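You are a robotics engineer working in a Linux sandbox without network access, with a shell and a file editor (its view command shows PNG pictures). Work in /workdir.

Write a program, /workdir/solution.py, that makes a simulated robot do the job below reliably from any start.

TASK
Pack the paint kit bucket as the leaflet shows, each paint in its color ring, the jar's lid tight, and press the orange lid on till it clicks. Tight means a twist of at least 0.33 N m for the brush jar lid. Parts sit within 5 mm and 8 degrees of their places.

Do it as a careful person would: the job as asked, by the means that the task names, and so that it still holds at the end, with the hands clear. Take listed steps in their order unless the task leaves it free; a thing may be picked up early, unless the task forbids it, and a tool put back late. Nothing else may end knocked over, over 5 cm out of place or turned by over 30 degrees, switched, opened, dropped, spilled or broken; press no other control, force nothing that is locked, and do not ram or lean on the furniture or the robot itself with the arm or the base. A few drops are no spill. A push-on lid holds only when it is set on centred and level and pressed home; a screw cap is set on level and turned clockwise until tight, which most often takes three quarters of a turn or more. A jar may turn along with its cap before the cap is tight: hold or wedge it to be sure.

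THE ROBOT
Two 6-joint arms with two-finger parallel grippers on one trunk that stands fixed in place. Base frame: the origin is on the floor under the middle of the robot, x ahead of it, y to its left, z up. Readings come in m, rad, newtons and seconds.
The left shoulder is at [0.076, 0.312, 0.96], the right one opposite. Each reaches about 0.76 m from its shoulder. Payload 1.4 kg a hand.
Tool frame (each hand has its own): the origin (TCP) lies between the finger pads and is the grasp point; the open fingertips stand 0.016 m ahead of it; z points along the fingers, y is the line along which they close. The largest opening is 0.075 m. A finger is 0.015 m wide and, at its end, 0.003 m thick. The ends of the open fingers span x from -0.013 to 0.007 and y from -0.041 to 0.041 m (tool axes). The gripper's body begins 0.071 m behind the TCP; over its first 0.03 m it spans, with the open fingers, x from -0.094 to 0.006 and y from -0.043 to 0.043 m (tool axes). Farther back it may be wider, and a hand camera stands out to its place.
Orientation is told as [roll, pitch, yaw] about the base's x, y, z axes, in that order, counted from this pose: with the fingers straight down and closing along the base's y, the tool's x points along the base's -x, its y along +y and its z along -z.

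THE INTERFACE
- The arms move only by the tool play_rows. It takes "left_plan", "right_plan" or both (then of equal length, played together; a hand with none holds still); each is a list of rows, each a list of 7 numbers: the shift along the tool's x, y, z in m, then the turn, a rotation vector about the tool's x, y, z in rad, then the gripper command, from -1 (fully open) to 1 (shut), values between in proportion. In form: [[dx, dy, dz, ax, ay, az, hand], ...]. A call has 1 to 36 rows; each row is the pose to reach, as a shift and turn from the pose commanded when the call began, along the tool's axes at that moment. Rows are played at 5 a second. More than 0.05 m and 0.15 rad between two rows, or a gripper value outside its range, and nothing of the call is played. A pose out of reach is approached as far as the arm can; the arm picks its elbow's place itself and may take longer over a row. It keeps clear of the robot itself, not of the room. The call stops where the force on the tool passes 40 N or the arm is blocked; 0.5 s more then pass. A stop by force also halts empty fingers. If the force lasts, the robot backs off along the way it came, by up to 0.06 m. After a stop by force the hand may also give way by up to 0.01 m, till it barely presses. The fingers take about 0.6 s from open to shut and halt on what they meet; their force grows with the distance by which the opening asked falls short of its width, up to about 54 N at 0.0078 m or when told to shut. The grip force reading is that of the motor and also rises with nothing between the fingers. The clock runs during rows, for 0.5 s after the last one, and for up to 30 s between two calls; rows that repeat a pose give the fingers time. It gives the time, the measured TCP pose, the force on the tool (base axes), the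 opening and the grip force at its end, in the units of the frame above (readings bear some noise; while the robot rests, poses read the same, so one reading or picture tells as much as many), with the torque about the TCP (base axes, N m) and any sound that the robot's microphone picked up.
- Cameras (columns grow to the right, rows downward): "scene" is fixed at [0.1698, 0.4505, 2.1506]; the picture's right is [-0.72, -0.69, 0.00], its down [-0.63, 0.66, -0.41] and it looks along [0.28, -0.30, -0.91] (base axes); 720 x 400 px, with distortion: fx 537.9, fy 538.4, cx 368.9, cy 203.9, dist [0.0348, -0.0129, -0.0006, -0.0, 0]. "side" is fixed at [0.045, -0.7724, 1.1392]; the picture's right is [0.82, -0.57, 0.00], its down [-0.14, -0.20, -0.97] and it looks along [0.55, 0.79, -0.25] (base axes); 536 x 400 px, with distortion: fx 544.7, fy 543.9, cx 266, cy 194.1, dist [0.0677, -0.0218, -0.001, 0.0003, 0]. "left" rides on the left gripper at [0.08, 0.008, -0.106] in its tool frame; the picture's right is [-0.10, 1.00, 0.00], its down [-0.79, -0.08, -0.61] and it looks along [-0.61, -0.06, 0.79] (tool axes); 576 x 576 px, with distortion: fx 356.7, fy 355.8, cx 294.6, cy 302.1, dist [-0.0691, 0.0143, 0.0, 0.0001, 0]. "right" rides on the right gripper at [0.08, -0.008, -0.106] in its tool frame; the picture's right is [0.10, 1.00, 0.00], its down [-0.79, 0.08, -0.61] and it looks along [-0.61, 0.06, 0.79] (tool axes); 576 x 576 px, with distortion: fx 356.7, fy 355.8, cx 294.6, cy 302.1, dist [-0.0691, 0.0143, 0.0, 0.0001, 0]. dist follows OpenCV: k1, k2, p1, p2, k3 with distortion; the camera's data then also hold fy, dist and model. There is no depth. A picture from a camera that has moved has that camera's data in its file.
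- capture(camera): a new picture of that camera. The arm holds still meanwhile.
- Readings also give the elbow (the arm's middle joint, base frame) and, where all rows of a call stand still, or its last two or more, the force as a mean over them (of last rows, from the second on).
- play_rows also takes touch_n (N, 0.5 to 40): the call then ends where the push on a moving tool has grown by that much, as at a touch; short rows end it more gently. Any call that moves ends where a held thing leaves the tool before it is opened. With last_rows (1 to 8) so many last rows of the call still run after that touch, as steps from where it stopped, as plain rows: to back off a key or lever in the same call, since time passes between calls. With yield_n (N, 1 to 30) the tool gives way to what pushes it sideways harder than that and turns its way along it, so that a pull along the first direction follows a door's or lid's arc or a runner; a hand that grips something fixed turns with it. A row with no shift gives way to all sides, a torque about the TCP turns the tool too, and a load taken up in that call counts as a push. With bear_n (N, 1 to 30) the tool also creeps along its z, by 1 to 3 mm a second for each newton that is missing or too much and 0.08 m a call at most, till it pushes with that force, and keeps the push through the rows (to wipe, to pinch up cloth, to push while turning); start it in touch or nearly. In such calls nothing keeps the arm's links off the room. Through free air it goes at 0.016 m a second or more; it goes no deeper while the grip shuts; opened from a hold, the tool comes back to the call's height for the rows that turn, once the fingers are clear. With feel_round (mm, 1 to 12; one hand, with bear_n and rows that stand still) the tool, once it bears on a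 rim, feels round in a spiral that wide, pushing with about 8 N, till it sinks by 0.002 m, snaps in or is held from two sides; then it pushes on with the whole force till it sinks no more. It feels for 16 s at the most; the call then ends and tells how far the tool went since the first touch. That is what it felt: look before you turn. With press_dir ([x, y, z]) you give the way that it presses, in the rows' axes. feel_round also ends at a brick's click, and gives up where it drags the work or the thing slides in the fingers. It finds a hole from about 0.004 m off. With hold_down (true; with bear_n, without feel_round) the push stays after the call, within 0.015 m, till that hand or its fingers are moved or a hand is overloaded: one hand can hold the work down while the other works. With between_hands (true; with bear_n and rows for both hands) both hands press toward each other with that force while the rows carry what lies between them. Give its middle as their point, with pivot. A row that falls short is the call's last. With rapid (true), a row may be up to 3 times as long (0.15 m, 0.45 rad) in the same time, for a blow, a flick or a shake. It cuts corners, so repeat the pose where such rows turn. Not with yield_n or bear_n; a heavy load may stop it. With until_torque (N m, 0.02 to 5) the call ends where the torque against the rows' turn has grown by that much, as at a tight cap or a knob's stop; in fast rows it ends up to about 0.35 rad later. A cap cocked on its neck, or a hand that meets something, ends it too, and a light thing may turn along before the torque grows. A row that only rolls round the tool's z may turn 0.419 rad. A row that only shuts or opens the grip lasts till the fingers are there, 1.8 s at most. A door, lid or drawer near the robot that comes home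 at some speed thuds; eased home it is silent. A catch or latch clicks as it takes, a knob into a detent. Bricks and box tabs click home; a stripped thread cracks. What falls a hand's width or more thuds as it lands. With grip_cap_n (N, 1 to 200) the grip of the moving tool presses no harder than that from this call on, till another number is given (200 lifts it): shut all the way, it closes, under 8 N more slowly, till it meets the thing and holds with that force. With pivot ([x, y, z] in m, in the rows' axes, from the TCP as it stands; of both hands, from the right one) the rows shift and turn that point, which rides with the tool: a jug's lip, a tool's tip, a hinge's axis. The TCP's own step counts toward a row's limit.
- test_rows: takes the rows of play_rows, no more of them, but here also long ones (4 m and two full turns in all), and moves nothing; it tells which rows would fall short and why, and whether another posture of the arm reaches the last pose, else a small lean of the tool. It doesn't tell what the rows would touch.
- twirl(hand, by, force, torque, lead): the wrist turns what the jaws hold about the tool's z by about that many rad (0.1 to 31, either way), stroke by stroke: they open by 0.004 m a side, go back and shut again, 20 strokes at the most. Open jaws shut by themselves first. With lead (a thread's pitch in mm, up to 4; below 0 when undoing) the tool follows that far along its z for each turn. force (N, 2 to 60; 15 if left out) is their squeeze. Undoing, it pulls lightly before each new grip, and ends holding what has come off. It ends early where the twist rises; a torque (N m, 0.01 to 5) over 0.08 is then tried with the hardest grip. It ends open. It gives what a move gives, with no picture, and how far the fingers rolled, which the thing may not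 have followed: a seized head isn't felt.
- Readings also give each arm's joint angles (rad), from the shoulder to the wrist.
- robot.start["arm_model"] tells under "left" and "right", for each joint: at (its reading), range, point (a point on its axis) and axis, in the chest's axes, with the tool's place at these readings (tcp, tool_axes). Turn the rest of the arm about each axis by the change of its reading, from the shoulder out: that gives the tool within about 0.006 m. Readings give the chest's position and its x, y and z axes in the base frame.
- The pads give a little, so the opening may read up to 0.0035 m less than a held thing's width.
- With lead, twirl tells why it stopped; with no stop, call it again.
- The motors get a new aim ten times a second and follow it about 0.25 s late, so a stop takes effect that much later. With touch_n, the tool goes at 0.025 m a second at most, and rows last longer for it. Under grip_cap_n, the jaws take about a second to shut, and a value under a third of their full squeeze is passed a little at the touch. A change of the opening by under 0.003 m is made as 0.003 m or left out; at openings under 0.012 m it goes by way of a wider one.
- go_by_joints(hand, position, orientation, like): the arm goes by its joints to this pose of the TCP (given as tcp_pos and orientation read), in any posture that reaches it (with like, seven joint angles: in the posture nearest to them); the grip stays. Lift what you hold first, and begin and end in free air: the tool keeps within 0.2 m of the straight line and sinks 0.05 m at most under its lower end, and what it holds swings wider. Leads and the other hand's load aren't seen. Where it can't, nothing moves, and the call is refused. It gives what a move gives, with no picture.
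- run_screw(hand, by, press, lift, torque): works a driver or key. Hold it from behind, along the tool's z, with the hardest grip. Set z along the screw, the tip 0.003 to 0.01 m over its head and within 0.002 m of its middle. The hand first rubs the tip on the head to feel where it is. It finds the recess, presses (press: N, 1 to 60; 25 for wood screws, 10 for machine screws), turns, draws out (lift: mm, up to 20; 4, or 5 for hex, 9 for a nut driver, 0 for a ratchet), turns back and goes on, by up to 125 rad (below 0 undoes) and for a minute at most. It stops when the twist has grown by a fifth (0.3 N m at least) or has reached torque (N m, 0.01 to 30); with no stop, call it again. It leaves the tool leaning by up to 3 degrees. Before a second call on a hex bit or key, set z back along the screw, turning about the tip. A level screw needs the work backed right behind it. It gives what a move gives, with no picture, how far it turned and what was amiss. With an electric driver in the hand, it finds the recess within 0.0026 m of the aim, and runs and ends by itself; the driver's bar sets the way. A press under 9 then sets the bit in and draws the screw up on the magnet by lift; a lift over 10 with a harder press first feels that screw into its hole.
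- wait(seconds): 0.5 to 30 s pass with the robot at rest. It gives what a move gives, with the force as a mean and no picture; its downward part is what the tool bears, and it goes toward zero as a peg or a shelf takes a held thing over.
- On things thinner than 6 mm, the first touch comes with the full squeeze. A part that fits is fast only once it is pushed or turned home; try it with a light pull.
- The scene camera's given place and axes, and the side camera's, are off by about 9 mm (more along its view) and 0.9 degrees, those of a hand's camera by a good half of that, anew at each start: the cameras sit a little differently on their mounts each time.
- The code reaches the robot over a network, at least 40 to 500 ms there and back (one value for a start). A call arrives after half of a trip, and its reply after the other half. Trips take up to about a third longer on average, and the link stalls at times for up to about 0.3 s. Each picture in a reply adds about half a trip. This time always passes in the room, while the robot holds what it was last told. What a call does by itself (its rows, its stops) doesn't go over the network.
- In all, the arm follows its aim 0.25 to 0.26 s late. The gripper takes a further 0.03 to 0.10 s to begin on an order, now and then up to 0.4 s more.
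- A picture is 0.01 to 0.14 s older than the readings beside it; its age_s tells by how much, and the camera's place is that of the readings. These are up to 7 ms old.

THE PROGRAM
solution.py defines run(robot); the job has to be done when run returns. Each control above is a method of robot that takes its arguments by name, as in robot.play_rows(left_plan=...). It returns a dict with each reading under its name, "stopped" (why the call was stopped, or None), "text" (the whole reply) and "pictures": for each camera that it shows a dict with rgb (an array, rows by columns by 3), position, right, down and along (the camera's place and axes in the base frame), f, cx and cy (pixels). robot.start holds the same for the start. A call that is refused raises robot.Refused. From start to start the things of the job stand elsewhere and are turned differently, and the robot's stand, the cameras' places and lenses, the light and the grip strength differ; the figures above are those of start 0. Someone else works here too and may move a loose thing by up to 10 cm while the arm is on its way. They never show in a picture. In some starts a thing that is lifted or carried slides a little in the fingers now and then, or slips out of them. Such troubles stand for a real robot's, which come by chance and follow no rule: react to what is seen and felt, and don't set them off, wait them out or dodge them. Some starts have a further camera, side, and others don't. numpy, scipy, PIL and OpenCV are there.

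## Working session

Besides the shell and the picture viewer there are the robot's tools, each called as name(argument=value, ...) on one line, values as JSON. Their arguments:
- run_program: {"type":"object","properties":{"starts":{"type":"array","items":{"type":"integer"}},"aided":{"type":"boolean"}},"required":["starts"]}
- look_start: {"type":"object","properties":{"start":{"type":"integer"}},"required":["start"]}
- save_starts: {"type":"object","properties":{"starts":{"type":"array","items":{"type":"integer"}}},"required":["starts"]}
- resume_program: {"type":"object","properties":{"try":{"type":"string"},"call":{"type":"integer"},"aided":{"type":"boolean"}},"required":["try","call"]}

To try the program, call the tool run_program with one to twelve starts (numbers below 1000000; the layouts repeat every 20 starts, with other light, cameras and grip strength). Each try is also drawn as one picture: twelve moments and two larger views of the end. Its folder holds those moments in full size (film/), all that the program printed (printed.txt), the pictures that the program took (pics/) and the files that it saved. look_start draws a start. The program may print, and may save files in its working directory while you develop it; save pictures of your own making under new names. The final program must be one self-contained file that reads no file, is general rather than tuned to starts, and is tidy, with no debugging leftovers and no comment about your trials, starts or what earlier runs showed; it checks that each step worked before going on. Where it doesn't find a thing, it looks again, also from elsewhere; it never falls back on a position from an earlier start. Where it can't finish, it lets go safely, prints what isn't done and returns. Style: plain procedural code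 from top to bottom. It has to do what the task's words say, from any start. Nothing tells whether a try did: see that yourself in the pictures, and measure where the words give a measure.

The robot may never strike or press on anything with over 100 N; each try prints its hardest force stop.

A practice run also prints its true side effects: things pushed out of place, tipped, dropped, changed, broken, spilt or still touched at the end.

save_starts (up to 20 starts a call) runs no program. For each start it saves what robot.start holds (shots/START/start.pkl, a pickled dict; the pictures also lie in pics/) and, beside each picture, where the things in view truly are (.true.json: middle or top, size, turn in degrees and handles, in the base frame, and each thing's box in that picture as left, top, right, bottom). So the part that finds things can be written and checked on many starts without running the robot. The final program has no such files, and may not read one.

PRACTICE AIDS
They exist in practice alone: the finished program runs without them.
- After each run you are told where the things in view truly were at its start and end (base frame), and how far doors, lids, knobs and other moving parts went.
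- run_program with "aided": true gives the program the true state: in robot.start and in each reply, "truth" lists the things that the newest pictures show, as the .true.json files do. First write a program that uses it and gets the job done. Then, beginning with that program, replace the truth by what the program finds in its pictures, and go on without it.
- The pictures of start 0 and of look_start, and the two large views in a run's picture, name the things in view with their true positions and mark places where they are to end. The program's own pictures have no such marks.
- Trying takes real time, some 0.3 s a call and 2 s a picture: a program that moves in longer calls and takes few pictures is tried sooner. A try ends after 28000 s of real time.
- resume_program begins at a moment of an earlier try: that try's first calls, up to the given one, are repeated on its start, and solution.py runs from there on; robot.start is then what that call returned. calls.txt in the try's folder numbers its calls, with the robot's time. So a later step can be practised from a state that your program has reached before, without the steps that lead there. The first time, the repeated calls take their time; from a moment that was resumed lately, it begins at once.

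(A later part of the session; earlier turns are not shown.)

```bash
cd /workdir; cat src/c_state.py src/e_move.py
```

```text
# ---------------------------------------------------------------- the arms' model

JOINTS = [0, 1, 3, 4, 5, 6]
DOWN = frame(R=np.diag([-1.0, 1.0, -1.0]))
PLAY = np.array([7, 24, 13, 9, 11, 10]) * 1e-3
STIFFNESS = np.array([80, 80, 80, 10, 10, 10])


def new_arm(start, hand):
    model, chest = start["arm_model"][hand], np.array(start["chest position"])
    arm = Record(name=hand, zero=np.array(model["at"])[JOINTS], limits=np.array(model["range"])[JOINTS],
                 points=np.array(model["point"])[JOINTS] + chest, axes=unit(np.array(model["axis"])[JOINTS]),
                 tool=frame(model["tcp"] + chest, turn(rotvec(np.transpose(model["tool_axes"])))))
    arm.limits[2, 0] = 0.42
    arm.skews = np.cross(np.eye(3), arm.axes[:, None])
    arm.q, arm.aim, arm.way = arm.zero.copy(), arm.zero.copy(), np.zeros(6)
    arm.opening, arm.grip, arm.holds, arm.mount_support = start[hand + "_opening"], -1.0, None, 0.0
    picture = start["pictures"][hand]
    arm.given_mount = arm.mount = inv(tool_reading(start, hand)) @ camera_frame(picture)
    return arm


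def tool_reading(reply, hand):
    return frame(reply[hand + "_tcp_pos"], Rotation.from_euler("xyz", reply[hand + "_orientation"]).as_matrix()) @ DOWN


def chain(arm, q):
    """The tool's pose, and each joint's point and axis, for joint angles q (..., 6)."""
    R, t = np.tile(np.eye(3), q.shape[:-1] + (1, 1)), np.zeros(q.shape[:-1] + (3,))
    points, axes = [], []
    for j, K in enumerate(arm.skews):
        points.append(R @ arm.points[j] + t)
        axes.append(R @ arm.axes[j])
        a = (q[..., j] - arm.zero[j])[..., None, None]
        R = R @ (np.eye(3) + np.sin(a) * K + (1 - np.cos(a)) * K @ K)
        t = points[-1] - R @ arm.points[j]
    return frame(t, R) @ arm.tool, np.stack(points, -2), np.stack(axes, -2)


def solve(arm, goal, near=None):
    """Joint angles for tool poses as the motors read them, and their least distance from a joint's limit."""
    goal = goal.reshape(-1, 4, 4)
    if near is None:
        bearing = np.arctan2(*(goal[:, :2, 3] - arm.points[0, :2]).T[::-1])
        q = np.tile([0, 0.7, 1.0, 1.0, np.pi / 2, 0], (len(goal), 1))
        q[:, 0], q[:, 5] = bearing, wrap(bearing - np.arctan2(-goal[:, 0, 1], goal[:, 1, 1]))
    else:
        q = near + np.zeros((len(goal), 6))
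    for _ in range(16):
        T, points, axes = chain(arm, q)
        miss = gap(T, goal) * [1, 1, 1, 0.2, 0.2, 0.2]
        if np.abs(miss).max() < 1e-6:
            break
        J = np.concatenate([np.cross(axes, T[:, None, :3, 3] - points), 0.2 * axes], -1)
        step = (J @ np.linalg.solve(np.swapaxes(J, 1, 2) @ J + 2e-5 * np.eye(6), miss[..., None]))[..., 0]
        q = q + step / np.maximum(1, np.abs(step).max(1) / 0.4)[:, None]
        q[:, 2] = np.maximum(q[:, 2], 0.2)
    margin = np.minimum(q - arm.limits[:, 0], arm.limits[:, 1] - q).min(1)
    return q, np.where(norm(miss) < MM, margin, -1)


def bends(arm, q, way):
    """What each joint's true angle depends on: a constant, the weight that it bears and the way it last turned."""
    T, points, axes = chain(arm, q)
    masses = [(points[..., 1, :] + points[..., 2, :]) / 2, (points[..., 2, :] + points[..., 3, :]) / 2,
              points[..., 4, :], points[..., 5, :], T[..., :3, :] @ [-0.04, 0, -0.09, 1]]
    torque = 0
    for k, (p, weight) in enumerate(zip(masses, (14, 10, 4.5, 3.5, 6.5))):
        torque = torque + (np.cross(p[..., None, :] - points, -weight * Z) * axes).sum(-1) * (np.arange(6) <= k + 1)
    return np.stack([np.ones_like(q), torque, way + 0 * q], -2)


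# ---------------------------------------------------------------- what is known, and how well

ON_MAT = np.array([1, 1, 0.04, 0.15, 0.15, 12])
SHAKE = np.array([1, 1, 1, 4, 4, 4]) * 1e-3


def add_slot(w, spread, mean=0.0):
    """Appends unknowns to the filter and returns their indices."""
    slot = len(w.x) + np.arange(len(spread))
    w.x = np.r_[w.x, mean + np.zeros(len(spread))]
    w.P = np.pad(w.P, (0, len(spread)))
    w.P[slot, slot] = np.square(spread)
    return slot


def new_world(robot):
    start = robot.start
    w = Record(robot=robot, x=np.zeros(0), P=np.zeros((0, 0)), level=0.75, arms={}, cameras={}, things={},
               random=np.random.default_rng(0), reply=start)
    w.base = add_slot(w, [0, 0, 0.04, 0.002, 0.002, 0])
    for hand in HANDS:
        arm = w.arms[hand] = new_arm(start, hand)
        arm.joint_slot = add_slot(w, np.array([[10, 15, 15, 35, 35, 35], [0, 2, 3, 10, 8, 8], [1.5, 1, 1, 2, 2, 2]]).ravel() * 1e-3,
                                  np.r_[np.zeros(12), -3, -0.7, -0.7, -2, -2.5, -2.5] * 1e-3)
        arm.slots = [add_slot(w, [0.003] * 3 + [0.006] * 3) for _ in range(2)] + [add_slot(w, SHAKE)]
    for name, picture in start["pictures"].items():
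        if name not in HANDS:
            w.cameras[name] = Record(local=camera_frame(picture), slot=add_slot(w, [0.012] * 3 + [0.016] * 3))
    for name, shape in kit_shapes().items():
        skin = skin_of(shape)
        w.things[name] = Record(name=name, shape=shape, skin=skin, low=skin.min(0), high=skin.max(0), parent=None,
                                local=np.eye(4), T=np.eye(4), slot=add_slot(w, np.zeros(6)), known=False, packed=False)
    return w


def follow(node, local, slot, x):
    """A frame that rides on another: its pose, and how its twist depends on the unknowns."""
    T, G = node[0] @ nudged(local, x[slot]), node[1].copy()
    R = node[0][:3, :3]
    G[:3, slot[:3]] += R
    G[3:, slot[3:]] += R
    G[:3, slot[3:]] += np.cross(T[:3, 3], R.T).T
    return T, G


def node_of(w, name, x):
    """Pose and twist dependence of the world (None), the base, a hand, a fixed camera or a thing."""
    if name is None:
        return np.eye(4), np.zeros((6, len(x)))
    if name == "base":
        return follow(node_of(w, None, x), frame(-w.level * Z), w.base, x)
    if name in w.cameras:
        return follow(node_of(w, "base", x), w.cameras[name].local, w.cameras[name].slot, x)
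    if name in w.things:
        thing = w.things[name]
        return follow(node_of(w, thing.parent, x), thing.local, thing.slot, x)
    arm, base = w.arms[name], node_of(w, "base", x)
    factors = bends(arm, arm.q, arm.way)
    T, points, axes = chain(arm, arm.q + (factors * x[arm.joint_slot].reshape(3, 6)).sum(0))
    node = follow(base, T, arm.slots[0], x)
    node[1][:, arm.joint_slot] += np.tile(np.c_[np.cross(apply(base[0], points), axes), axes].T, 3) * factors.ravel()
    for slot in arm.slots[1:]:
        node = follow(node, np.eye(4), slot, x)
    return node


def refresh(w, x):
    """Brings the poses of the hands and things in line with the unknowns x."""
    for name, item in (*w.arms.items(), *w.things.items()):
        item.T, item.G = node_of(w, name, x)


def true_tool(w, arm, q):
    """Where the tool truly is at the readings q (..., 6)."""
    q = q + (bends(arm, q, arm.way) * w.x[arm.joint_slot].reshape(3, 6)).sum(-2)
    inner = nudged(np.eye(4), w.x[arm.slots[1]]) @ nudged(np.eye(4), w.x[arm.slots[2]])
    return node_of(w, "base", w.x)[0] @ nudged(chain(arm, q)[0], w.x[arm.slots[0]]) @ inner


def reach(w, arm, T, near=None):
    """The readings at which the tool truly is at the poses T, and their margin to the joints' limits."""
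    inner = nudged(np.eye(4), w.x[arm.slots[1]]) @ nudged(np.eye(4), w.x[arm.slots[2]])
    q, margin = solve(arm, nudged(inv(node_of(w, "base", w.x)[0]) @ T @ inv(inner), -w.x[arm.slots[0]]), near)
    error, reading = w.x[arm.joint_slot].reshape(3, 6), q
    for _ in range(2):
        reading = q - (bends(arm, reading, arm.way) * error).sum(-2)
    return reading, np.where(margin < 0, margin, np.minimum(reading - arm.limits[:, 0], arm.limits[:, 1] - reading).min(1))


def loosen(w, slot, spread):
    w.P[slot, slot] += np.square(spread)


def put(w, name, parent, T, spread):
    """Takes a thing to be at T, give or take spread (mm, mrad; in the parent's axes), riding on the parent."""
    thing = w.things[name]
    thing.parent, thing.local, thing.known = parent, inv(node_of(w, parent, w.x)[0]) @ T, True
    w.x[thing.slot], w.P[thing.slot, :], w.P[:, thing.slot] = 0, 0, 0
    loosen(w, thing.slot, np.multiply(spread, 1e-3))
    refresh(w, w.x)


def known(w, but=()):
    return [t for t in w.things.values() if t.known and t.name not in but]
# ---------------------------------------------------------------- moving the arms

def heed(w, reply):
    """Takes in the readings of a reply."""
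    w.reply = reply
    for hand, arm in w.arms.items():
        q = solve(arm, tool_reading(reply, hand), np.array(reply[hand + "_joint angles"])[JOINTS])[0][0]
        keep, shake = np.exp(-norm(q - arm.q) / 0.6), arm.slots[2]
        w.x[shake] *= keep
        w.P[shake, :] *= keep
        w.P[:, shake] *= keep
        loosen(w, shake, SHAKE * np.sqrt(1 - keep ** 2))
        arm.way = np.clip(arm.way + (q - arm.q) / 0.003, -1, 1)
        arm.q, arm.opening = q, reply[hand + "_opening"]
    refresh(w, w.x)


def rows_for(arm, aims):
    steps = inv(chain(arm, arm.aim)[0]) @ chain(arm, np.array(aims))[0]
    return np.c_[steps[:, :3, 3], rotvec(steps), np.full(len(steps), arm.grip)].tolist()


def play(w, arm, aims, **options):
    """Plays joint aims as rows. Returns whether all of them were played."""
    reply = w.robot.play_rows(**{arm.name + "_plan": rows_for(arm, aims)}, **options)
    heed(w, reply)
    whole = not reply["stopped"] and "out of reach" not in reply["text"]
    arm.aim = aims[-1] if whole and not options else arm.q + arm.side * PLAY
    return whole


def travel(w, arm, path, pace=1.0, rest=2):
    """Goes through a list of joint readings. The aim runs ahead of each joint by the play that friction gives it."""
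    corners, q, moved = [arm.aim], arm.q, 0
    for target in path:
        step = np.where(np.abs(target - q) > 7e-4, target - q, 0)
        side = np.where(step != 0, np.sign(step), arm.side)
        corners += [corners[-1] + (side - arm.side) * PLAY, corners[-1] + (side - arm.side) * PLAY + step]
        q, arm.side, moved = q + step, side, moved + np.abs(step)
    line = np.concatenate([[corners[0]], *[between(a, b, 8) for a, b in zip(corners, corners[1:])]])
    T = chain(arm, line)[0]
    strides = gap(T[:-1], T[1:])
    effort = np.maximum(norm(strides[:, :3]) / 0.04, norm(strides[:, 3:]) / 0.12)
    slack = np.arange(len(effort)) // 8 % 2 == 0
    clock = np.r_[0, np.cumsum(effort / np.where(slack, 1, pace) + 1e-9)]
    ticks = np.r_[between(0, clock[-1] - min(0.35, 0.3 * clock[-1]), int(np.ceil(clock[-1]))), [clock[-1]] * rest, clock[-1]]
    aims = np.stack([np.interp(ticks, clock, column) for column in line.T], 1)
    whole = all(play(w, arm, aims[k:k + 36]) for k in range(0, len(aims), 36))
    if whole:
        arm.way = np.where(moved > 0.03, arm.side, arm.way)
        refresh(w, w.x)
    return whole


def ease(w, arm):
    """Lets the aim sink back to where the arm is, so that it neither bears nor presses."""
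    arm.side = np.zeros(6)
    play(w, arm, between(arm.aim, arm.q, 1 + int(np.abs(arm.aim - arm.q).sum() / 0.06)))


def set_fingers(w, arm, opening):
    arm.grip = float(np.clip(1 - opening / 0.0375, -1, 1))
    play(w, arm, [arm.aim] * 3)


def miss_of(arm, T, point):
    """The shift of a point of the tool, and the turn, that are missing to the pose T."""
    return np.r_[apply(T, point) - apply(arm.T, point), rotvec(T @ inv(arm.T))]


def home_in(w, arm, T, point=np.zeros(3), within=MM, tries=4, pace=0.4):
    """Brings the tool to a nearby pose by the readings, caring most for one of its points. Returns the miss there."""
    for _ in range(tries):
        miss = miss_of(arm, T, point)
        if norm(miss * [1, 1, 0.5, 0.05, 0.05, 0.05]) < within:
            break
        if norm(miss * [1, 1, 1, 0.2, 0.2, 0.2]) > 0.01:
            target, margin = (a[0] for a in reach(w, arm, T, arm.q))
            if margin < 0:
                break
        else:
            _, points, axes = chain(arm, arm.q)
            lever = apply(chain(arm, arm.q)[0], point) - points
            J = np.c_[np.cross(axes, lever), 0.08 * axes]
            target = arm.q + np.linalg.solve(J @ J.T + 0.02 ** 2 * np.eye(6), J @ (miss * [1, 1, 1, 0.08, 0.08, 0.08]))
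        turning = np.where(np.abs(target - arm.q) > 7e-4, np.sign(target - arm.q) - arm.way, 0)
        travel(w, arm, [target - turning * w.x[arm.joint_slot[12:]]], pace)
    return miss_of(arm, T, point)


# ---------------------------------------------------------------- keeping clear

def gripper(arm, opening):
    """Points on the hand in its tool frame, each with the room that it needs."""
    ribs = np.array([[(6.5, 0, 15), (7.5, 0, -15), (8, 2, -50), (8, 3, -70)],
                     [(6.5, 2.5, 15), (8, 7, -15), (8.5, 21, -50), (8.5, 24, -70)],
                     [(-6, 0, 15), (-29, 0, -15), (-59, 2, -50), (-66, 3, -70)],
                     [(-6, 2.5, 15), (-29, 4, -15), (-59, 10, -50), (-66, 20, -70)]]) * MM
    finger = np.concatenate([between(a, b, 6) for rib in ribs for a, b in zip(rib, rib[1:])] + [ribs[:, 0]])
    corners = np.array([(6, 45, -71), (-94, 45, -71), (-94, -45, -71), (6, -45, -71), (6, 45, -71)]) * MM
    body = np.concatenate([between(a, b, 14) for a, b in zip(corners, corners[1:])] + [between(corners[0], corners[2], 6)])
    balls = np.r_[between((-44 * MM, 0, -0.08), (-44 * MM, 0, -0.26), 6), between((0, 0, -0.14), arm.given_mount[:3, 3], 5)]
    P = np.concatenate([*on_fingers(finger, opening), body, balls])
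    needs = np.r_[np.where(P[:-11, 2] > 8 * MM, -4, 0), [38] * 6, [8] * 4, 18] * MM
    return P, needs


def clearance(arm, T, opening, things, load=None):
    """The least room that the hand, with the points of a load, has at each of the poses T."""
    P, needs = gripper(arm, opening)
    if load is not None:
        P, needs = np.r_[P, load], np.r_[needs, np.zeros(len(load))]
    P = apply(T, P)
    return (np.minimum(room([t for t in things if t.name != "mat"], P, 0.07), P[..., 2]) - needs).min(-1)


def tip_point(w, arm):
    """The point of the tool that matters most: the foot of what it holds, else the grasp point."""
    return apply(inv(arm.T), w.things[arm.holds].T[:3, 3]) if arm.holds else np.zeros(3)


def column(w, arm, T, lifts, near):
    """Joint readings for the pose T raised by each lift, leaning forward no more than the arm needs; None where it can't."""
    pivot = apply(T, tip_point(w, arm))
    across = np.cross(unit(np.r_[pivot[:2] - arm.points[0, :2], 0]), Z)
    leans = frame(pivot) @ spin(across, np.arange(0, 42, 3) * DEG) @ frame(-pivot) @ T
    q, margin = reach(w, arm, np.stack([raised(leans, dz) for dz in lifts]), near)
    good = margin.reshape(len(lifts), -1) > 0.05
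    return [row[fine.argmax()] if fine.any() else None for row, fine in zip(q.reshape(len(lifts), -1, 6), good)]


def go_over(w, arm, T):
    """Takes the tool up, across and down to the pose T, as low as is safe. Returns whether it got there."""
    goal = column(w, arm, T, [0], None)[0]
    if goal is None:
        return False
    things = known(w, [arm.holds])
    load = apply(inv(arm.T) @ w.things[arm.holds].T, w.things[arm.holds].skin[::3]) if arm.holds else None
    heights = np.arange(min(arm.T[2, 3], T[2, 3]), 0.34, 0.02)
    up = column(w, arm, arm.T, np.maximum(heights - arm.T[2, 3], 0), arm.q)
    down = column(w, arm, T, np.maximum(heights - T[2, 3], 0), goal)
    ways = [k for k in range(len(heights)) if up[k] is not None and down[k] is not None]
    if not ways:
        return False
    opening = arm.opening if arm.holds else max(arm.opening, 0.0375 * (1 - arm.grip))
    rooms = [clearance(arm, true_tool(w, arm, between(up[k], down[k], 24)), opening, things, load).min() for k in ways]
    top = ways[np.argmax(np.minimum(rooms, 0.025) - 1e-5 * np.arange(len(ways)))]
    pace = 0.7 if arm.holds else 1.0
    rising = [up[k] for k in ways if k <= top and heights[k] > arm.T[2, 3] + 5 * MM]
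    sinking = [down[k] for k in ways[::-1] if k < top and heights[k] > T[2, 3] + 5 * MM] + [goal]
    if rising and not travel(w, arm, rising, pace, rest=0):
        return False
    if heights[top] < T[2, 3] + 5 * MM:
        return travel(w, arm, [goal], pace)
    return travel(w, arm, [down[top]], pace, rest=0) and travel(w, arm, sinking, 0.6 * pace)


def pointing(position, bearing, lean):
    """The tool's pose at a position, its fingers leaning from straight down toward a bearing."""
    return frame(position) @ spin(Z, bearing) @ spin(-Y, lean) @ DOWN


def park(w, arm):
    """Takes an arm out of the way, to its own side."""
    side = np.sign(arm.points[0, 1])
    T = pointing(np.r_[arm.points[0, :2] + [0.21, 0.19 * side], 0.25], 0.5 * side, 0)
    if norm(arm.T[:3, 3] - T[:3, 3]) > 0.07:
        go_over(w, arm, T)
```

```bash
cd /workdir; cat src/d_sight.py
```

```text
# ---------------------------------------------------------------- pictures

FINGER = np.array([(-42.5, 1.3, -31.1), (-16.5, -0.2, -0.9), (-4.2, -0.1, 13.4), (5.8, 0, 13.7),
                   (7.3, 2.2, 13.3), (8, 6.6, -15), (8.7, 20.8, -50.9)]) * MM
FINGER_ROOT = np.array([(-66, 2, -57), (8.7, 24, -58), (8.7, 26, -72), (8.7, 2, -72), (-66, 2, -72)]) * MM


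def camera_frame(picture):
    return frame(picture["position"], turn(rotvec(np.c_[picture["right"], picture["down"], picture["along"]])))


def project(pic, C, P):
    """Pixels of points P for the picture's lens standing at C."""
    Q = ((P - C[:3, 3]) @ C[:3, :3]).astype(P.dtype)
    z = np.maximum(Q[..., 2], 1e-3)
    x, y = Q[..., 0] / z, Q[..., 1] / z
    k1, k2, p1, p2 = pic.dist[:4].tolist()
    r = np.minimum(x * x + y * y, 2.0)
    g = 1 + k1 * r + k2 * r * r
    return np.stack([x * g + 2 * p1 * x * y + p2 * (r + 2 * x * x),
                     y * g + 2 * p2 * x * y + p1 * (r + 2 * y * y)], -1) * np.diag(pic.K)[:2] + pic.K[:2, 2]


def rays(pic, C, uv):
    xy = cv2.undistortPoints(uv.reshape(-1, 1, 2), pic.K, pic.dist)[:, 0]
    return unit(np.c_[xy, np.ones(len(xy))]) @ C[:3, :3].T


def sample(image, uv):
    flat = np.asarray(uv, np.float32).reshape(len(uv), -1, 2)
    return cv2.remap(image, flat, None, cv2.INTER_LINEAR, borderMode=cv2.BORDER_REPLICATE).reshape(uv.shape[:-1] + image.shape[2:])


def tone(rgb):
    """Log brightness and two log colour ratios: steps in them do not depend on exposure or colour cast."""
    g = np.log(np.asarray(rgb, np.float32) + 10)
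    return np.stack([0.7 * g.mean(-1), g[..., 0] - g[..., 1], (g[..., 0] + g[..., 1]) / 2 - g[..., 2]], -1)


def on_fingers(P, opening):
    """Points given for one finger, with y from its pad outward, placed on both."""
    return [(P + Y * opening / 2) * [1, side, 1] for side in (1, -1)]


def prepare(w, camera, picture):
    """A picture made ready for matching, with the hand's own gripper masked out."""
    image = cv2.GaussianBlur(picture["rgb"].astype(np.float32), (0, 0), 0.6)
    pic = Record(camera=camera, image=image, tones={}, dist=np.array(picture.get("dist", np.zeros(5)), float),
                 K=np.array([[picture["f"], 0, picture["cx"]], [0, picture.get("fy", picture["f"]), picture["cy"]], [0, 0, 1]]))
    clear = np.zeros(image.shape[:2], np.uint8)
    clear[1:-1, 1:-1] = 1
    if camera in HANDS:
        arm = w.arms[camera]
        if arm.mount_support < 0.85 and arm.opening > 0.07:
            find_mount(arm, pic)
        body = np.array([(x, y, z) for x in (-90, 10) for y in (-62, 62) for z in (-70, -100)]) * MM
        for part in (*on_fingers(np.r_[FINGER, FINGER_ROOT], arm.opening), body):
            cv2.fillConvexPoly(clear, cv2.convexHull(project(pic, arm.mount, part).round().astype(np.int32)), 0)
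    pic.clear = cv2.erode(clear, np.ones((7, 7), np.uint8)).astype(np.float32)
    return pic


def find_mount(arm, pic):
    """Finds where a hand's camera truly sits from the outline of the open fingers."""
    corners = [between(a, b, 2 * n)[::2] for a, b, n in zip(FINGER, FINGER[1:], (10, 8, 4, 1, 8, 16))]
    tangent = np.concatenate([np.tile(b - a, (len(c), 1)) for a, b, c in zip(FINGER, FINGER[1:], corners)])
    P, D = np.concatenate(on_fingers(np.concatenate(corners), arm.opening)), np.r_[tangent, tangent * [-1, 1, -1]]
    along = unit(project(pic, arm.given_mount, P + 1e-3 * D) - project(pic, arm.given_mount, P))
    n, grey = np.c_[along[:, 1], -along[:, 0]], pic.image.mean(-1)
    shifts = np.mgrid[-18:19:1.5, -12:13:1.5, -18:19:1.5].reshape(3, -1).T * MM
    uv = project(pic, arm.given_mount, P - shifts[:, None])
    rise = np.clip(np.log((sample(grey, uv + 3 * n) + 10) / (sample(grey, uv - 3 * n) + 10)), -0.2, 0.5)
    d = np.r_[shifts[rise.mean(1).argmax()], 0, 0, 0]
    prior = np.diag(1 / np.square([0.006] * 3 + [0.004] * 3))
    for width in (5, 3, 2, 2):
        uv, s = project(pic, nudged(arm.given_mount, d), P), np.arange(-width - 1, width + 1.1, 0.5)
        line = sample(grey, uv[:, None] + s[:, None] * n[:, None])
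        slope = line[:, 2:] - line[:, :-2]
        offset = s[1:-1][slope.argmax(1)]
        weight = np.clip((slope.max(1) - 2) / 4, 0, 1) / (1 + (2 * offset / width) ** 2)
        J = np.stack([((project(pic, nudged(arm.given_mount, d + e), P) - uv) * n).sum(1) / 1e-5 for e in np.eye(6) * 1e-5], 1)
        d = d + np.linalg.solve((J.T * weight) @ J + prior, (J.T * weight) @ offset - prior @ d)
    if weight.mean() > arm.mount_support:
        arm.mount, arm.mount_support = nudged(arm.given_mount, d), weight.mean()


def camera_node(w, camera, x):
    T, G = node_of(w, camera, x)
    return (T @ w.arms[camera].mount if camera in HANDS else T), G


def visible_edges(pic, C, things, among, count=None):
    """Edge points of things that should show among the others, each with the step in tone expected across it."""
    eye, found = C[:3, 3], []
    for thing in things:
        pitch = np.clip(norm(thing.T[:3, 3] - eye) / pic.K[0, 0] * 3, 3 * MM, 5 * MM) * (1 + 5 * thing.high[1])
        local, tangent = edges_of(thing, eye, pitch)
        P = apply(thing.T, local)
        uv = project(pic, C, P)
        k = np.flatnonzero(((P - eye) @ C[:3, 2] > 0.03) & (sample(pic.clear, uv) > 0.99))
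        along = unit(project(pic, C, P[k] + 1e-4 * tangent[k] @ thing.T[:3, :3].T) - uv[k])
        found.append((np.full(len(k), [t.name for t in among].index(thing.name)), local[k], P[k], uv[k], along[:, ::-1] * [-1, 1]))
    who, local, P, uv, n = (np.concatenate(column) for column in zip(*found))
    k, step = np.zeros(0, int), np.zeros((0, 3))
    if len(who):
        hits = cast(among, eye, rays(pic, C, np.r_[uv + 0.8 * n, uv - 0.8 * n]))
        depth, colour, owner = (a.reshape(2, len(who), *a.shape[1:]) for a in hits)
        step, beyond = tone(colour[0]) - tone(colour[1]), depth - norm(P - eye)
        k = np.flatnonzero((beyond.min(0) > -0.012) & (np.abs(beyond).min(0) < 0.012) & (owner == who).any(0) & (norm(step) > 0.06))
    if count and len(k) > count:
        k = k[np.linspace(0, len(k) - 1, count).astype(int)]
    names = np.array([t.name for t in among])
    return Record(who=names[who[k]], local=local[k], P=P[k], n=n[k], step=step[k])


def likeness(pic, C, P, edges, width):
    """For each set of places P (sets, points, 3) of the edge points, how well the picture agrees, up to 1."""
    if width not in pic.tones:
        pic.tones[width] = tone(cv2.GaussianBlur(pic.image, (0, 0), 0.4 * width))
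    uv, n, step = project(pic, C, P.astype(np.float32)), edges.n, edges.step.astype(np.float32)
    seen = sample(pic.tones[width], uv + width * n) - sample(pic.tones[width], uv - width * n)
    like = 2 * np.einsum("spc,pc->sp", seen, step) / (np.einsum("spc,spc->sp", seen, seen) + (step ** 2).sum(-1) + 0.02)
    return (like * sample(pic.clear, uv)).mean(1)


def best_twist(w, pic, C, edges, spread):
    """The small motion of some edge points, drawn from a covariance of twists, that suits the picture best."""
    values, vectors = np.linalg.eigh(spread)
    root, P = vectors * np.sqrt(np.maximum(values, 0)), edges.P
    stray = max(norm(project(pic, C, P + t[:3] + np.cross(t[3:], P)) - project(pic, C, P)).mean() for t in root.T)
    best, scale = np.zeros(6), 1.2
    while stray * scale > 1.5:
        draws = np.r_[[best], best + scale * w.random.normal(size=(1500 if stray * scale > 6 else 300, 6))]
        twists = draws @ root.T
        moved = apply(frame(twists[:, :3], np.eye(3) + np.cross(np.eye(3), twists[:, None, 3:])), P)
        width = 8 if stray * scale > 20 else 4 if stray * scale > 6 else 2
        best = draws[(likeness(pic, C, moved, edges, width) - 0.002 * (draws ** 2).sum(1)).argmax()]
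        scale *= 0.4
    return root @ best


def find_edges(pic, uv, n, step, width):
    """For each point the offset along n of the edge most like the expected one, and how sure that is."""
    s = np.arange(-width - 2, width + 2.1)
    line = uv[:, None] + s[:, None] * n[:, None]
    rgb = sum(sample(pic.image, line + k * n[:, None, ::-1] * [-1, 1]) for k in (-1.5, 0, 1.5)) / 3
    tones = tone(rgb)
    seen, raw = tones[:, 2:] - tones[:, :-2], norm(rgb[:, 2:] - rgb[:, :-2])
    size = norm(seen)
    like = (seen * unit(step)[:, None]).sum(-1) / np.maximum(size, 1e-6)
    peak = np.pad((raw[:, 1:-1] >= raw[:, :-2]) & (raw[:, 1:-1] > raw[:, 2:]), ((0, 0), (1, 1)))
    wanted = np.clip(0.3 * norm(step), 0.04, 0.25)[:, None]
    score = peak * np.clip((like - 0.3) / 0.6, 0, 1) * size ** 2 / (size ** 2 + wanted ** 2) * (sample(pic.clear, line[:, 1:-1]) > 0.99)
    i = np.clip((score * np.exp(-0.5 * (s[1:-1] / (0.8 * width)) ** 2)).argmax(1), 1, raw.shape[1] - 2)
    k = np.arange(len(uv))
    a, b, c = raw[k, i - 1], raw[k, i], raw[k, i + 1]
    return s[1:-1][i] + np.clip(0.5 * (a - c) / np.minimum(a - 2 * b + c, -1e-6), -0.5, 0.5), score[k, i]


def rough_fit(w, pic):
    """A first guess of the unknowns: the camera is lined up with the scene, then each unsure thing by itself."""
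    x, things = w.x.copy(), known(w)
    C, view = camera_node(w, pic.camera, x)
    standing = [t for t in things if t.parent not in HANDS]
    edges = visible_edges(pic, C, standing, things, 250)
    if len(edges.who) > 20:
        G = np.mean([w.things[name].G for name in edges.who], 0) - view
        spread = G @ w.P @ G.T
        x += w.P @ G.T @ np.linalg.solve(spread + 1e-10 * np.eye(6), best_twist(w, pic, C, edges, spread))
    for thing in things:
        own = w.P[np.ix_(thing.slot, thing.slot)]
        if np.trace(own[:3, :3]) > (1.5 * MM) ** 2:
            refresh(w, x)
            C, G = camera_node(w, pic.camera, x)[0], thing.G[:, thing.slot]
            edges = visible_edges(pic, C, [thing], things, 80)
            if len(edges.who) > 12:
                x[thing.slot] += np.linalg.solve(G, best_twist(w, pic, C, edges, G @ own @ G.T))
    return x


def fit(w, pic):
    """Updates the filter from a picture. Returns the share of each thing's edges that was found, and their number."""
    x, things, widths = rough_fit(w, pic), known(w), (6, 4, 3, 2, 2) if pic.camera in HANDS else (3, 2, 2)
    for i, width in enumerate(widths):
        refresh(w, x)
        C, view = camera_node(w, pic.camera, x)
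        if i % 2 == 0:
            edges = visible_edges(pic, C, things, things)
        H, pull, support = np.zeros_like(w.P), np.zeros(len(x)), {}
        for name in np.unique(edges.who):
            k, thing = edges.who == name, w.things[name]
            P, n = apply(thing.T, edges.local[k]), edges.n[k]
            uv = project(pic, C, P)
            offset, sure = find_edges(pic, uv, n, edges.step[k], width)
            weight = sure / (1 + (offset / (0.4 * width)) ** 2)
            support[name] = ((sure > 0.3) & (np.abs(offset) < 0.6 * width)).mean(), len(P)
            weight *= np.clip((support[name][0] - 0.25) / 0.2, 0, 1) / (1 + weight.sum() / 60)
            g = np.stack([((project(pic, C, P + e) - uv) * n).sum(1) / 1e-5 for e in np.eye(3) * 1e-5], 1)
            J, G = np.c_[g, np.cross(P, g)] / 0.8, thing.G - view
            H += G.T @ ((J.T * weight) @ J) @ G
            pull += G.T @ ((J.T * weight) @ offset) / 0.8
        after = np.linalg.solve(np.eye(len(x)) + w.P @ H, w.P)
        x = w.x + after @ (pull + H @ (x - w.x))
    w.x, w.P = x, (after + after.T) / 2
    refresh(w, x)
    return support


def take_picture(w, camera):
    return prepare(w, camera, w.robot.capture(camera=camera)["pictures"][camera])


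def look(w, camera):
    """Takes a picture and learns from it."""
    if camera in HANDS:
        loosen(w, w.arms[camera].slots[2], 0.25 * SHAKE)
    for thing in known(w):
        if thing.parent in HANDS:
            loosen(w, thing.slot, np.array([1, 0.1, 1, 2, 15, 2]) * 1e-3)
        else:
            loosen(w, thing.slot, ON_MAT * 1e-4)
    pic = take_picture(w, camera)
    pic.support = fit(w, pic)
    return pic


# ---------------------------------------------------------------- searching for things

TURNS = dict(mat=2, lid=2, tray=2, bucket=2, caddy=1)


def symmetry(name):
    """In how many turns about its upright axis a thing is the same; 24 stands for round."""
    return TURNS.get(name, 1 if name.startswith("brush") else 24)


def grey_of(w, pic, C):
    """The tone that the grey mat has in this picture."""
    mat = w.things["mat"]
    P = np.mgrid[-0.18:0.18:0.01, -0.43:0.43:0.01, 0:1].reshape(3, -1).T
    P = apply(mat.T, P) if mat.known else P + [0.58, 0, 0]
    uv = project(pic, C, P[room(known(w, ["mat"]), P) > 0.01])
    uv = uv[sample(pic.clear, uv) > 0.99]
    return np.median(tone(sample(pic.image, uv) if len(uv) > 50 else pic.image.reshape(-1, 3)), 0)


def patches(pic, C, thing, others=()):
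    """Points on and closely round a thing, with the tones that they should have with the thing and without it."""
    uv = project(pic, C, apply(thing.T, thing.skin))
    low, high = np.clip([uv.min(0), uv.max(0)], 0, pic.clear.shape[::-1])
    rim = 0.1 * (high - low).min() + 1
    pitch = np.sqrt(np.prod(high - low + 2 * rim) / (400 if others else 110))
    uv = np.stack(np.meshgrid(*[np.arange(a - rim, b + rim, pitch) for a, b in zip(low, high)]), -1).reshape(-1, 2)
    D = rays(pic, C, uv)
    depth, colour, _ = cast([thing], C[:3, 3], D)
    behind, backdrop, _ = cast(others, C[:3, 3], D)
    own = depth < behind
    glossy = [np.hypot(colour, gloss * (colour.max(1, keepdims=True) > 70)) for gloss in (0, 60, 100)]
    return Record(P=C[:3, 3] + D * np.where(own, depth, -C[2, 3] / np.minimum(D[:, 2], -0.05))[:, None], own=own,
                  present=tone(np.where(own[:, None], glossy, backdrop)) - tone(GREY), absent=tone([backdrop]) - tone(GREY))


def presence(pic, C, P, patch, grey):
    """For each set of places P (sets, points, 3) of the patches, how much better the colours fit with the thing: -1 to 1."""
    uv = project(pic, C, P.astype(np.float32))
    seen, clear = tone(sample(pic.image, uv)) - grey, sample(pic.clear, uv)
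    weight = np.where(patch.own, 1, 0.3)
    without, within = ((((seen - model[:, None]) ** 2 @ [0.5, 1, 1]).min(0) * clear + 0.01) @ weight
                       for model in (patch.absent, patch.present))
    return (without - within) / (without + within)


def search(w, pic, name, centre, radius, rest=np.eye(4)):
    """The pose on the mat, within a radius (x, y) of a centre, in which a thing suits the picture best, and how well."""
    probe, C = Record(**vars(w.things[name])), camera_node(w, pic.camera, w.x)[0]
    size = norm(np.ptp(apply(rest, probe.skin), axis=0)[:2]) / 2
    pixel = norm(np.r_[centre, 0] - C[:3, 3]) / pic.K[0, 0]
    pitch = 4 * MM if size < 0.06 else 6 * MM if size < 0.2 else 10 * MM
    width = max(1.5, round(0.8 * pitch / pixel))
    period = 2 * np.pi / (symmetry(name) if rest[2, 2] > 0.9 else 1)
    yaws = np.arange(0, period, 2 * pitch / size) if period > 1 else [0.0]
    tiles = np.ceil(2 * np.array(radius) / (min(60 * pixel, 0.2) * (1 if size < 0.045 else 3)))
    anchors = [c + (np.arange(m) + 0.5 - m / 2) * 2 * r / m for c, r, m in zip(centre, radius, tiles)]
    shifts = np.stack(np.meshgrid(*[np.arange(-r, r, pitch) for r in radius / tiles], [0]), -1).reshape(-1, 3)
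    others, grey, found = known(w, [name]), grey_of(w, pic, C), []
    for anchor in np.stack(np.meshgrid(*anchors, [0]), -1).reshape(-1, 3):
        free = shifts[room(known(w, [name, "mat"]), anchor + shifts + 8 * MM * Z) > 0.01]
        for yaw in yaws if len(free) else ():
            probe.T = frame(anchor) @ spin(Z, yaw) @ rest
            edges = visible_edges(pic, C, [probe], [probe], 40 if size < 0.06 else 70)
            if len(edges.who) > 12:
                like = likeness(pic, C, edges.P + free[:, None], edges, width)
                k, patch = np.argsort(-like)[:40], patches(pic, C, probe)
                like = like[k] + presence(pic, C, patch.P + free[k, None], patch, grey) * (name != "mat")
                rival = np.where(norm(free[k] - free[k[like.argmax()]]) > 0.02, like, -9).argmax()
                found += [(like[i], frame(free[k[i]]) @ probe.T) for i in {like.argmax(), rival}]
    best = -9, None
    for _, probe.T in sorted(found, key=lambda f: -f[0])[:10]:
        edges = visible_edges(pic, C, [probe], [probe, *others], 120)
        if len(edges.who) > 12:
            G = follow((np.eye(4), np.zeros((6, 6))), probe.T, np.arange(6), np.zeros(6))[1] * [1, 1, 0, 0, 0, 1 / size] * pitch
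            twist = best_twist(w, pic, C, edges, G @ G.T)
            probe.T = nudged(probe.T, np.r_[twist[:3] + np.cross(twist[3:], probe.T[:3, 3]), twist[3:]])
            best = max(best, (agreement(pic, C, probe, others, grey), probe.T), key=lambda f: f[0])
    return best


def agreement(pic, C, thing, others, grey):
    """How well a thing's edges and colours show in a picture: near 0 if it isn't there, over 1 if it plainly is."""
    edges, patch = visible_edges(pic, C, [thing], [thing, *others], 150), patches(pic, C, thing, others)
    if len(edges.who) < 12:
        return 0.0
    offset, sure = find_edges(pic, project(pic, C, edges.P), edges.n, edges.step, 2)
    share = (sure / (1 + (offset / 1.5) ** 4)).mean()
    return 2 * share if thing.name in ("mat", "bucket") else share + presence(pic, C, patch.P[None], patch, grey)[0]
```

```bash
cd /workdir; cat src/f_plan.py; cat tmp/tplan.py; cat tmp/tfit.py
```

```text
# ---------------------------------------------------------------- choosing grasps and spots

PAD = np.array([-2, 0, 5]) * MM
LEANS = np.array([-45, -30, -20, -10, 0, 8, 15, 22, 30, 37, 45, 52, 60]) * DEG
GRIPS = dict(
    paint=[((0, 0, 74), 0, 25.6)], varnish=[((0, 0, 74), 0, 31)], jar=[((0, 0, 70), 0, 38.2)],
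    cap=[((0, 0, 13), 0, 45)], dauber=[((0, 0, 24.5), 0, 13.8)],
    brush=[((0, -8, 12), yaw, 15) for yaw in (90, -90)],
    caddy=[((0, y, 74), yaw, 11.6) for y in (0, -15, 15) for yaw in (90, -90)],
    tray=[((0, 0, 24), 90, 9.2), ((0, 0, 24), 0, 56)],
    lid=[((0, y, 28), 90, 12) for y in (0, -15, 15)],
    bucket=[((x, -108, 120), yaw, 2.8) for x in (0, -20, 20) for yaw in (0, 180)] + [((-78, 0, 120), yaw, 2.8) for yaw in (90, -90)])


def grasps_of(name):
    """Each way to hold a thing: the tool's pose in the thing's frame, the width there, and what speaks against it."""
    table = GRIPS["paint" if name in PAINTS else name.split()[0]]
    T = np.concatenate([pointing(np.array(p) * MM, yaw * DEG, LEANS) @ frame(-PAD) for p, yaw, _ in table])
    off_centre = np.repeat([(name != "bucket") * abs(p[1]) / 100 for p, _, _ in table], len(LEANS))
    return T, np.repeat([width * MM for _, _, width in table], len(LEANS)), off_centre + 0.5 * np.abs(np.tile(LEANS, len(table)) - 5 * DEG)


def alike(name, T):
    """The poses that come to the same as T for a thing."""
    return T @ spin(Z, np.arange(symmetry(name)) * 2 * np.pi / symmetry(name))


def posed(w, name, T):
    """A copy of a thing at another pose."""
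    return Record(**{**vars(w.things[name]), "T": T})


def merits(w, arm, T, opening, things, lift):
    """How good tool poses T are, for reach and room, there and on the way up by lift: under 0 if they won't do."""
    shape, T = T.shape[:-2], T.reshape(-1, 4, 4)
    opening, merit = np.broadcast_to(opening, shape).ravel(), np.full(len(T), -1.0)
    k = np.flatnonzero((T[:, 2, 2] < -0.3) & (norm(apply(T, [(-0.044, 0, -0.24)])[:, 0, :2] - arm.points[0, :2]) < 0.56))
    margin = np.zeros(len(T))
    for dz in (0, lift):
        if len(k):
            found = reach(w, arm, raised(T[k], dz))[1]
            margin[k] = np.minimum(margin[k], found) if dz else found
            k = k[margin[k] > 0.07]
    for width in np.unique(opening[k]):
        m = k[opening[k] == width]
        space = np.min([clearance(arm, raised(T[m], dz), width, things) for dz in (0, 0.015, 0.04)], 0)
        merit[m] = np.where(space > 0, np.minimum(space / 0.006, 1) + np.minimum(margin[m] / 0.2, 1), -1)
    return merit.reshape(shape)


def wide(width):
    return np.minimum(width + 0.018, 0.075)


def taking(w, arm, name, T, things):
    """For each grasp its best merit on the thing at T, and the tool's pose for that."""
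    grasps, widths, _ = grasps_of(name)
    tools = alike(name, T)[None] @ grasps[:, None]
    merit = merits(w, arm, tools, wide(widths)[:, None], [*things, posed(w, name, T)], 0.03)
    best = (merit - 1e-3 * norm(rotvec(tools @ DOWN))).argmax(1)
    return merit.max(1), tools[np.arange(len(best)), best]


def leaving(w, arm, name, seat, things, grasps, widths):
    """For each grasp its best merit at a seat, and the thing's pose, turn and drop for that."""
    turns, drops = alike(name, np.eye(4)), np.linspace(0, seat.drop, 3 if seat.drop else 1)
    poses = np.concatenate([raised(seat_pose(w, seat) @ turns, dz) for dz in drops])
    merit = np.concatenate([merits(w, arm, part[None] @ grasps[:, None], widths[:, None] + 0.007, things, seat.entry - dz + 0.008)
                            for part, dz in zip(np.split(poses, len(drops)), drops)], 1)
    merit = np.where(merit > 0, merit - np.repeat(drops, len(turns)) * 10, merit)
    best = (merit - 1e-3 * norm(rotvec(poses[None] @ grasps[:, None] @ DOWN))).argmax(1)
    return merit.max(1), turns[best % len(turns)], drops[best // len(turns)]


def seat_on(parent, local, entry=0.0, drop=0.0):
    """A place for a thing: entry is how far above it the thing begins to go in, drop how far it may be let fall."""
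    return Record(parent=parent, local=local, entry=entry, drop=drop)


def seat_pose(w, seat):
    return node_of(w, seat.parent, w.x)[0] @ seat.local


def plan_carry(w, name, T, seat, things, takes=None):
    """The best hand and grasp to take a thing from T to a seat, or None."""
    grasps, widths, against = grasps_of(name)
    best = None
    for hand, arm in w.arms.items():
        merit, tools = takes[hand] if takes else taking(w, arm, name, T, things)
        k = np.flatnonzero(merit > 0)
        if len(k):
            there = leaving(w, arm, name, seat, things, grasps[k], widths[k])[0]
            total = np.where(there > 0, 3 + np.minimum(there, merit[k]) + 0.3 * (there + merit[k]) - against[k], 0)
            i = k[total.argmax()]
            if total.max() > (best.merit if best else 0):
                best = Record(arm=arm, tool=tools[i], grasp=grasps[i], width=widths[i], merit=total.max() - 3)
    return best
import sys; sys.path.insert(0,'/workdir/tmp')
from tfit import *
st,w=world(0)
def desc(p):
    if p is None: return 'None'
    g=p.grasp; lean=np.degrees(np.arctan2(g[2,0],-g[2,2]))
    return '%s %.1f l%.0f'%(p.arm.name[0],p.merit,lean)
for bx,by in [(0.46,0.0),(0.46,-0.03),(0.46,-0.06),(0.46,-0.09),(0.46,-0.12),(0.44,-0.03),(0.44,-0.06)]:
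    st,w=world(0); t0=time.time(); out=[]
    for n in('brush 1','brush 2','dauber 1','dauber 2'): w.things[n].known=False
    B=frame((bx,by,0))
    out.append('bucket '+desc(plan_carry(w,'bucket',w.things['bucket'].T,seat_on(None,B),known(w,['bucket']))))
    put(w,'bucket',None,B,ON_MAT)
    seats=[('caddy',seat_on('bucket',frame((0,0,.0025)),0.094,0.008))]+[(n,seat_on('caddy',frame((HOLES[n][0]*MM,HOLES[n][1]*MM,.004)),0.024,0.012)) for n in HOLES]
    seats.insert(2,('cap',seat_on('jar',frame((0,0,.064)),0.012)))
    seats+=[('tray',seat_on('bucket',frame((0,0,.096)),0.038)),('brush 1',seat_on('tray',frame((-.046,0,.003)),.009)),('brush 2',seat_on('tray',frame((.046,0,.003)),.009)),('dauber 1',seat_on('tray',frame((0,.066,.003)),.009)),('dauber 2',seat_on('tray',frame((0,-.066,.003)),.009)),('lid',seat_on('bucket',frame((0,0,.126)),.009))]
    for n,s in seats:
        T=w.things[n].T
        if n.split()[0] in('brush','dauber','cap'): T=frame((.44,-.3,0))
        if n=='lid': T=frame((.48,.28,0))
        p=plan_carry(w,n,T,s,known(w,[n])); o=n+' '+desc(p)
        if p is None or p.merit<1.5:
            g,wd,_=grasps_of(n); o+=' ['+' '.join('%s%.1f'%(h[0],leaving(w,w.arms[h],n,s,known(w,[n]),g,wd)[0].max()) for h in HANDS)+']'
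        out.append(o)
        put(w,n,s.parent,seat_pose(w,s),ON_MAT)
    print((bx,by),'; '.join(out),round(time.time()-t0,1))
import sys,pickle,time; sys.path.insert(0,'/workdir'); sys.path.insert(0,'/workdir/tmp')
from lib import *
import lib
from tsearch import POS
def overlay(w,pic,k=1.5):
    C=camera_node(w,pic.camera,w.x)[0]; T=known(w); E=visible_edges(pic,C,T,T); uv=project(pic,C,E.P)
    im=cv2.resize(np.clip(pic.image*(0.6+0.4*pic.clear[...,None])*1.3,0,255).astype('u1'),None,fx=k,fy=k,interpolation=cv2.INTER_CUBIC)
    if len(uv):
        off,sure=find_edges(pic,uv,E.n,E.step,2)
        for u,o,s in zip(uv,off,sure): cv2.circle(im,tuple(int(round(v)) for v in (u+.5)*k-.5),1,(0,255,0) if s>.3 and abs(o)<1.2 else (255,0,255),-1)
    return im
def world(s):
    st=pickle.load(open(f'shots/{s}/start.pkl','rb')); w=new_world(Record(start=st)); refresh(w,w.x)
    for n in w.things: put(w,n,None,frame((*POS[n],0)),ON_MAT*1)
    return st,w
if __name__=='__main__':
  ims=[];acc={}
  for s in range(20):
    st,w=world(s); out=[]
    for c in('scene','right','left','side'):
        t=time.time(); pic=prepare(w,c,st['pictures'][c]); sup=fit(w,pic); out.append(f"{c} {time.time()-t:.2f}s {np.average([v[0] for v in sup.values()],weights=[v[1] for v in sup.values()]):.2f}")
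        if s==3 and c in HANDS: ims.append(overlay(w,pic))
        if c in HANDS and np.average([v[0] for v in sup.values()],weights=[v[1] for v in sup.values()])>0.55:
            C=camera_node(w,c,w.x)[0]; g=grey_of(w,pic,C); T=known(w)
            uv=np.mgrid[4:572:3,4:450:3].reshape(2,-1).T.astype(float); uv=uv[sample(pic.clear,uv)>.99]
            d,col,own=cast(T,C[:3,3],rays(pic,C,uv)); seen=tone(sample(pic.image,uv))-g
            P=C[:3,3]+rays(pic,C,uv)*d[:,None]
            for i,t in enumerate(T):
                L=apply(inv(t.T),P[own==i]); 
                if not len(L): continue
                part=np.argmin([abs(outside(q,apply(inv(q.T),L))) for q in t.shape],0)
                for j in range(len(t.shape)):
                    if (part==j).sum()>6: acc.setdefault((t.name.split()[0],j),[]).append(np.r_[np.median(seen[own==i][part==j],0),np.median(tone(col[own==i][part==j])-tone(GREY),0),t.shape[j].colour])
    print(s,out,round(w.x[w.base[2]]*1e3,1))
  np.set_printoptions(precision=2)
  Mi=np.linalg.inv([[.7/3]*3,[1,-1,0],[.5,.5,-1]])
  for k,v in acc.items():
    v=np.array(v); m=np.median(v,0); print(k,len(v),m[:3],v[:,:3].std(0),'exp',m[3:6],'->',(np.exp(Mi@(m[:3]-m[3:6]))*(m[6:]+12)-12).round())
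  cv2.imwrite('tmp/a.png',np.hstack(ims)[:700,:,::-1])
```

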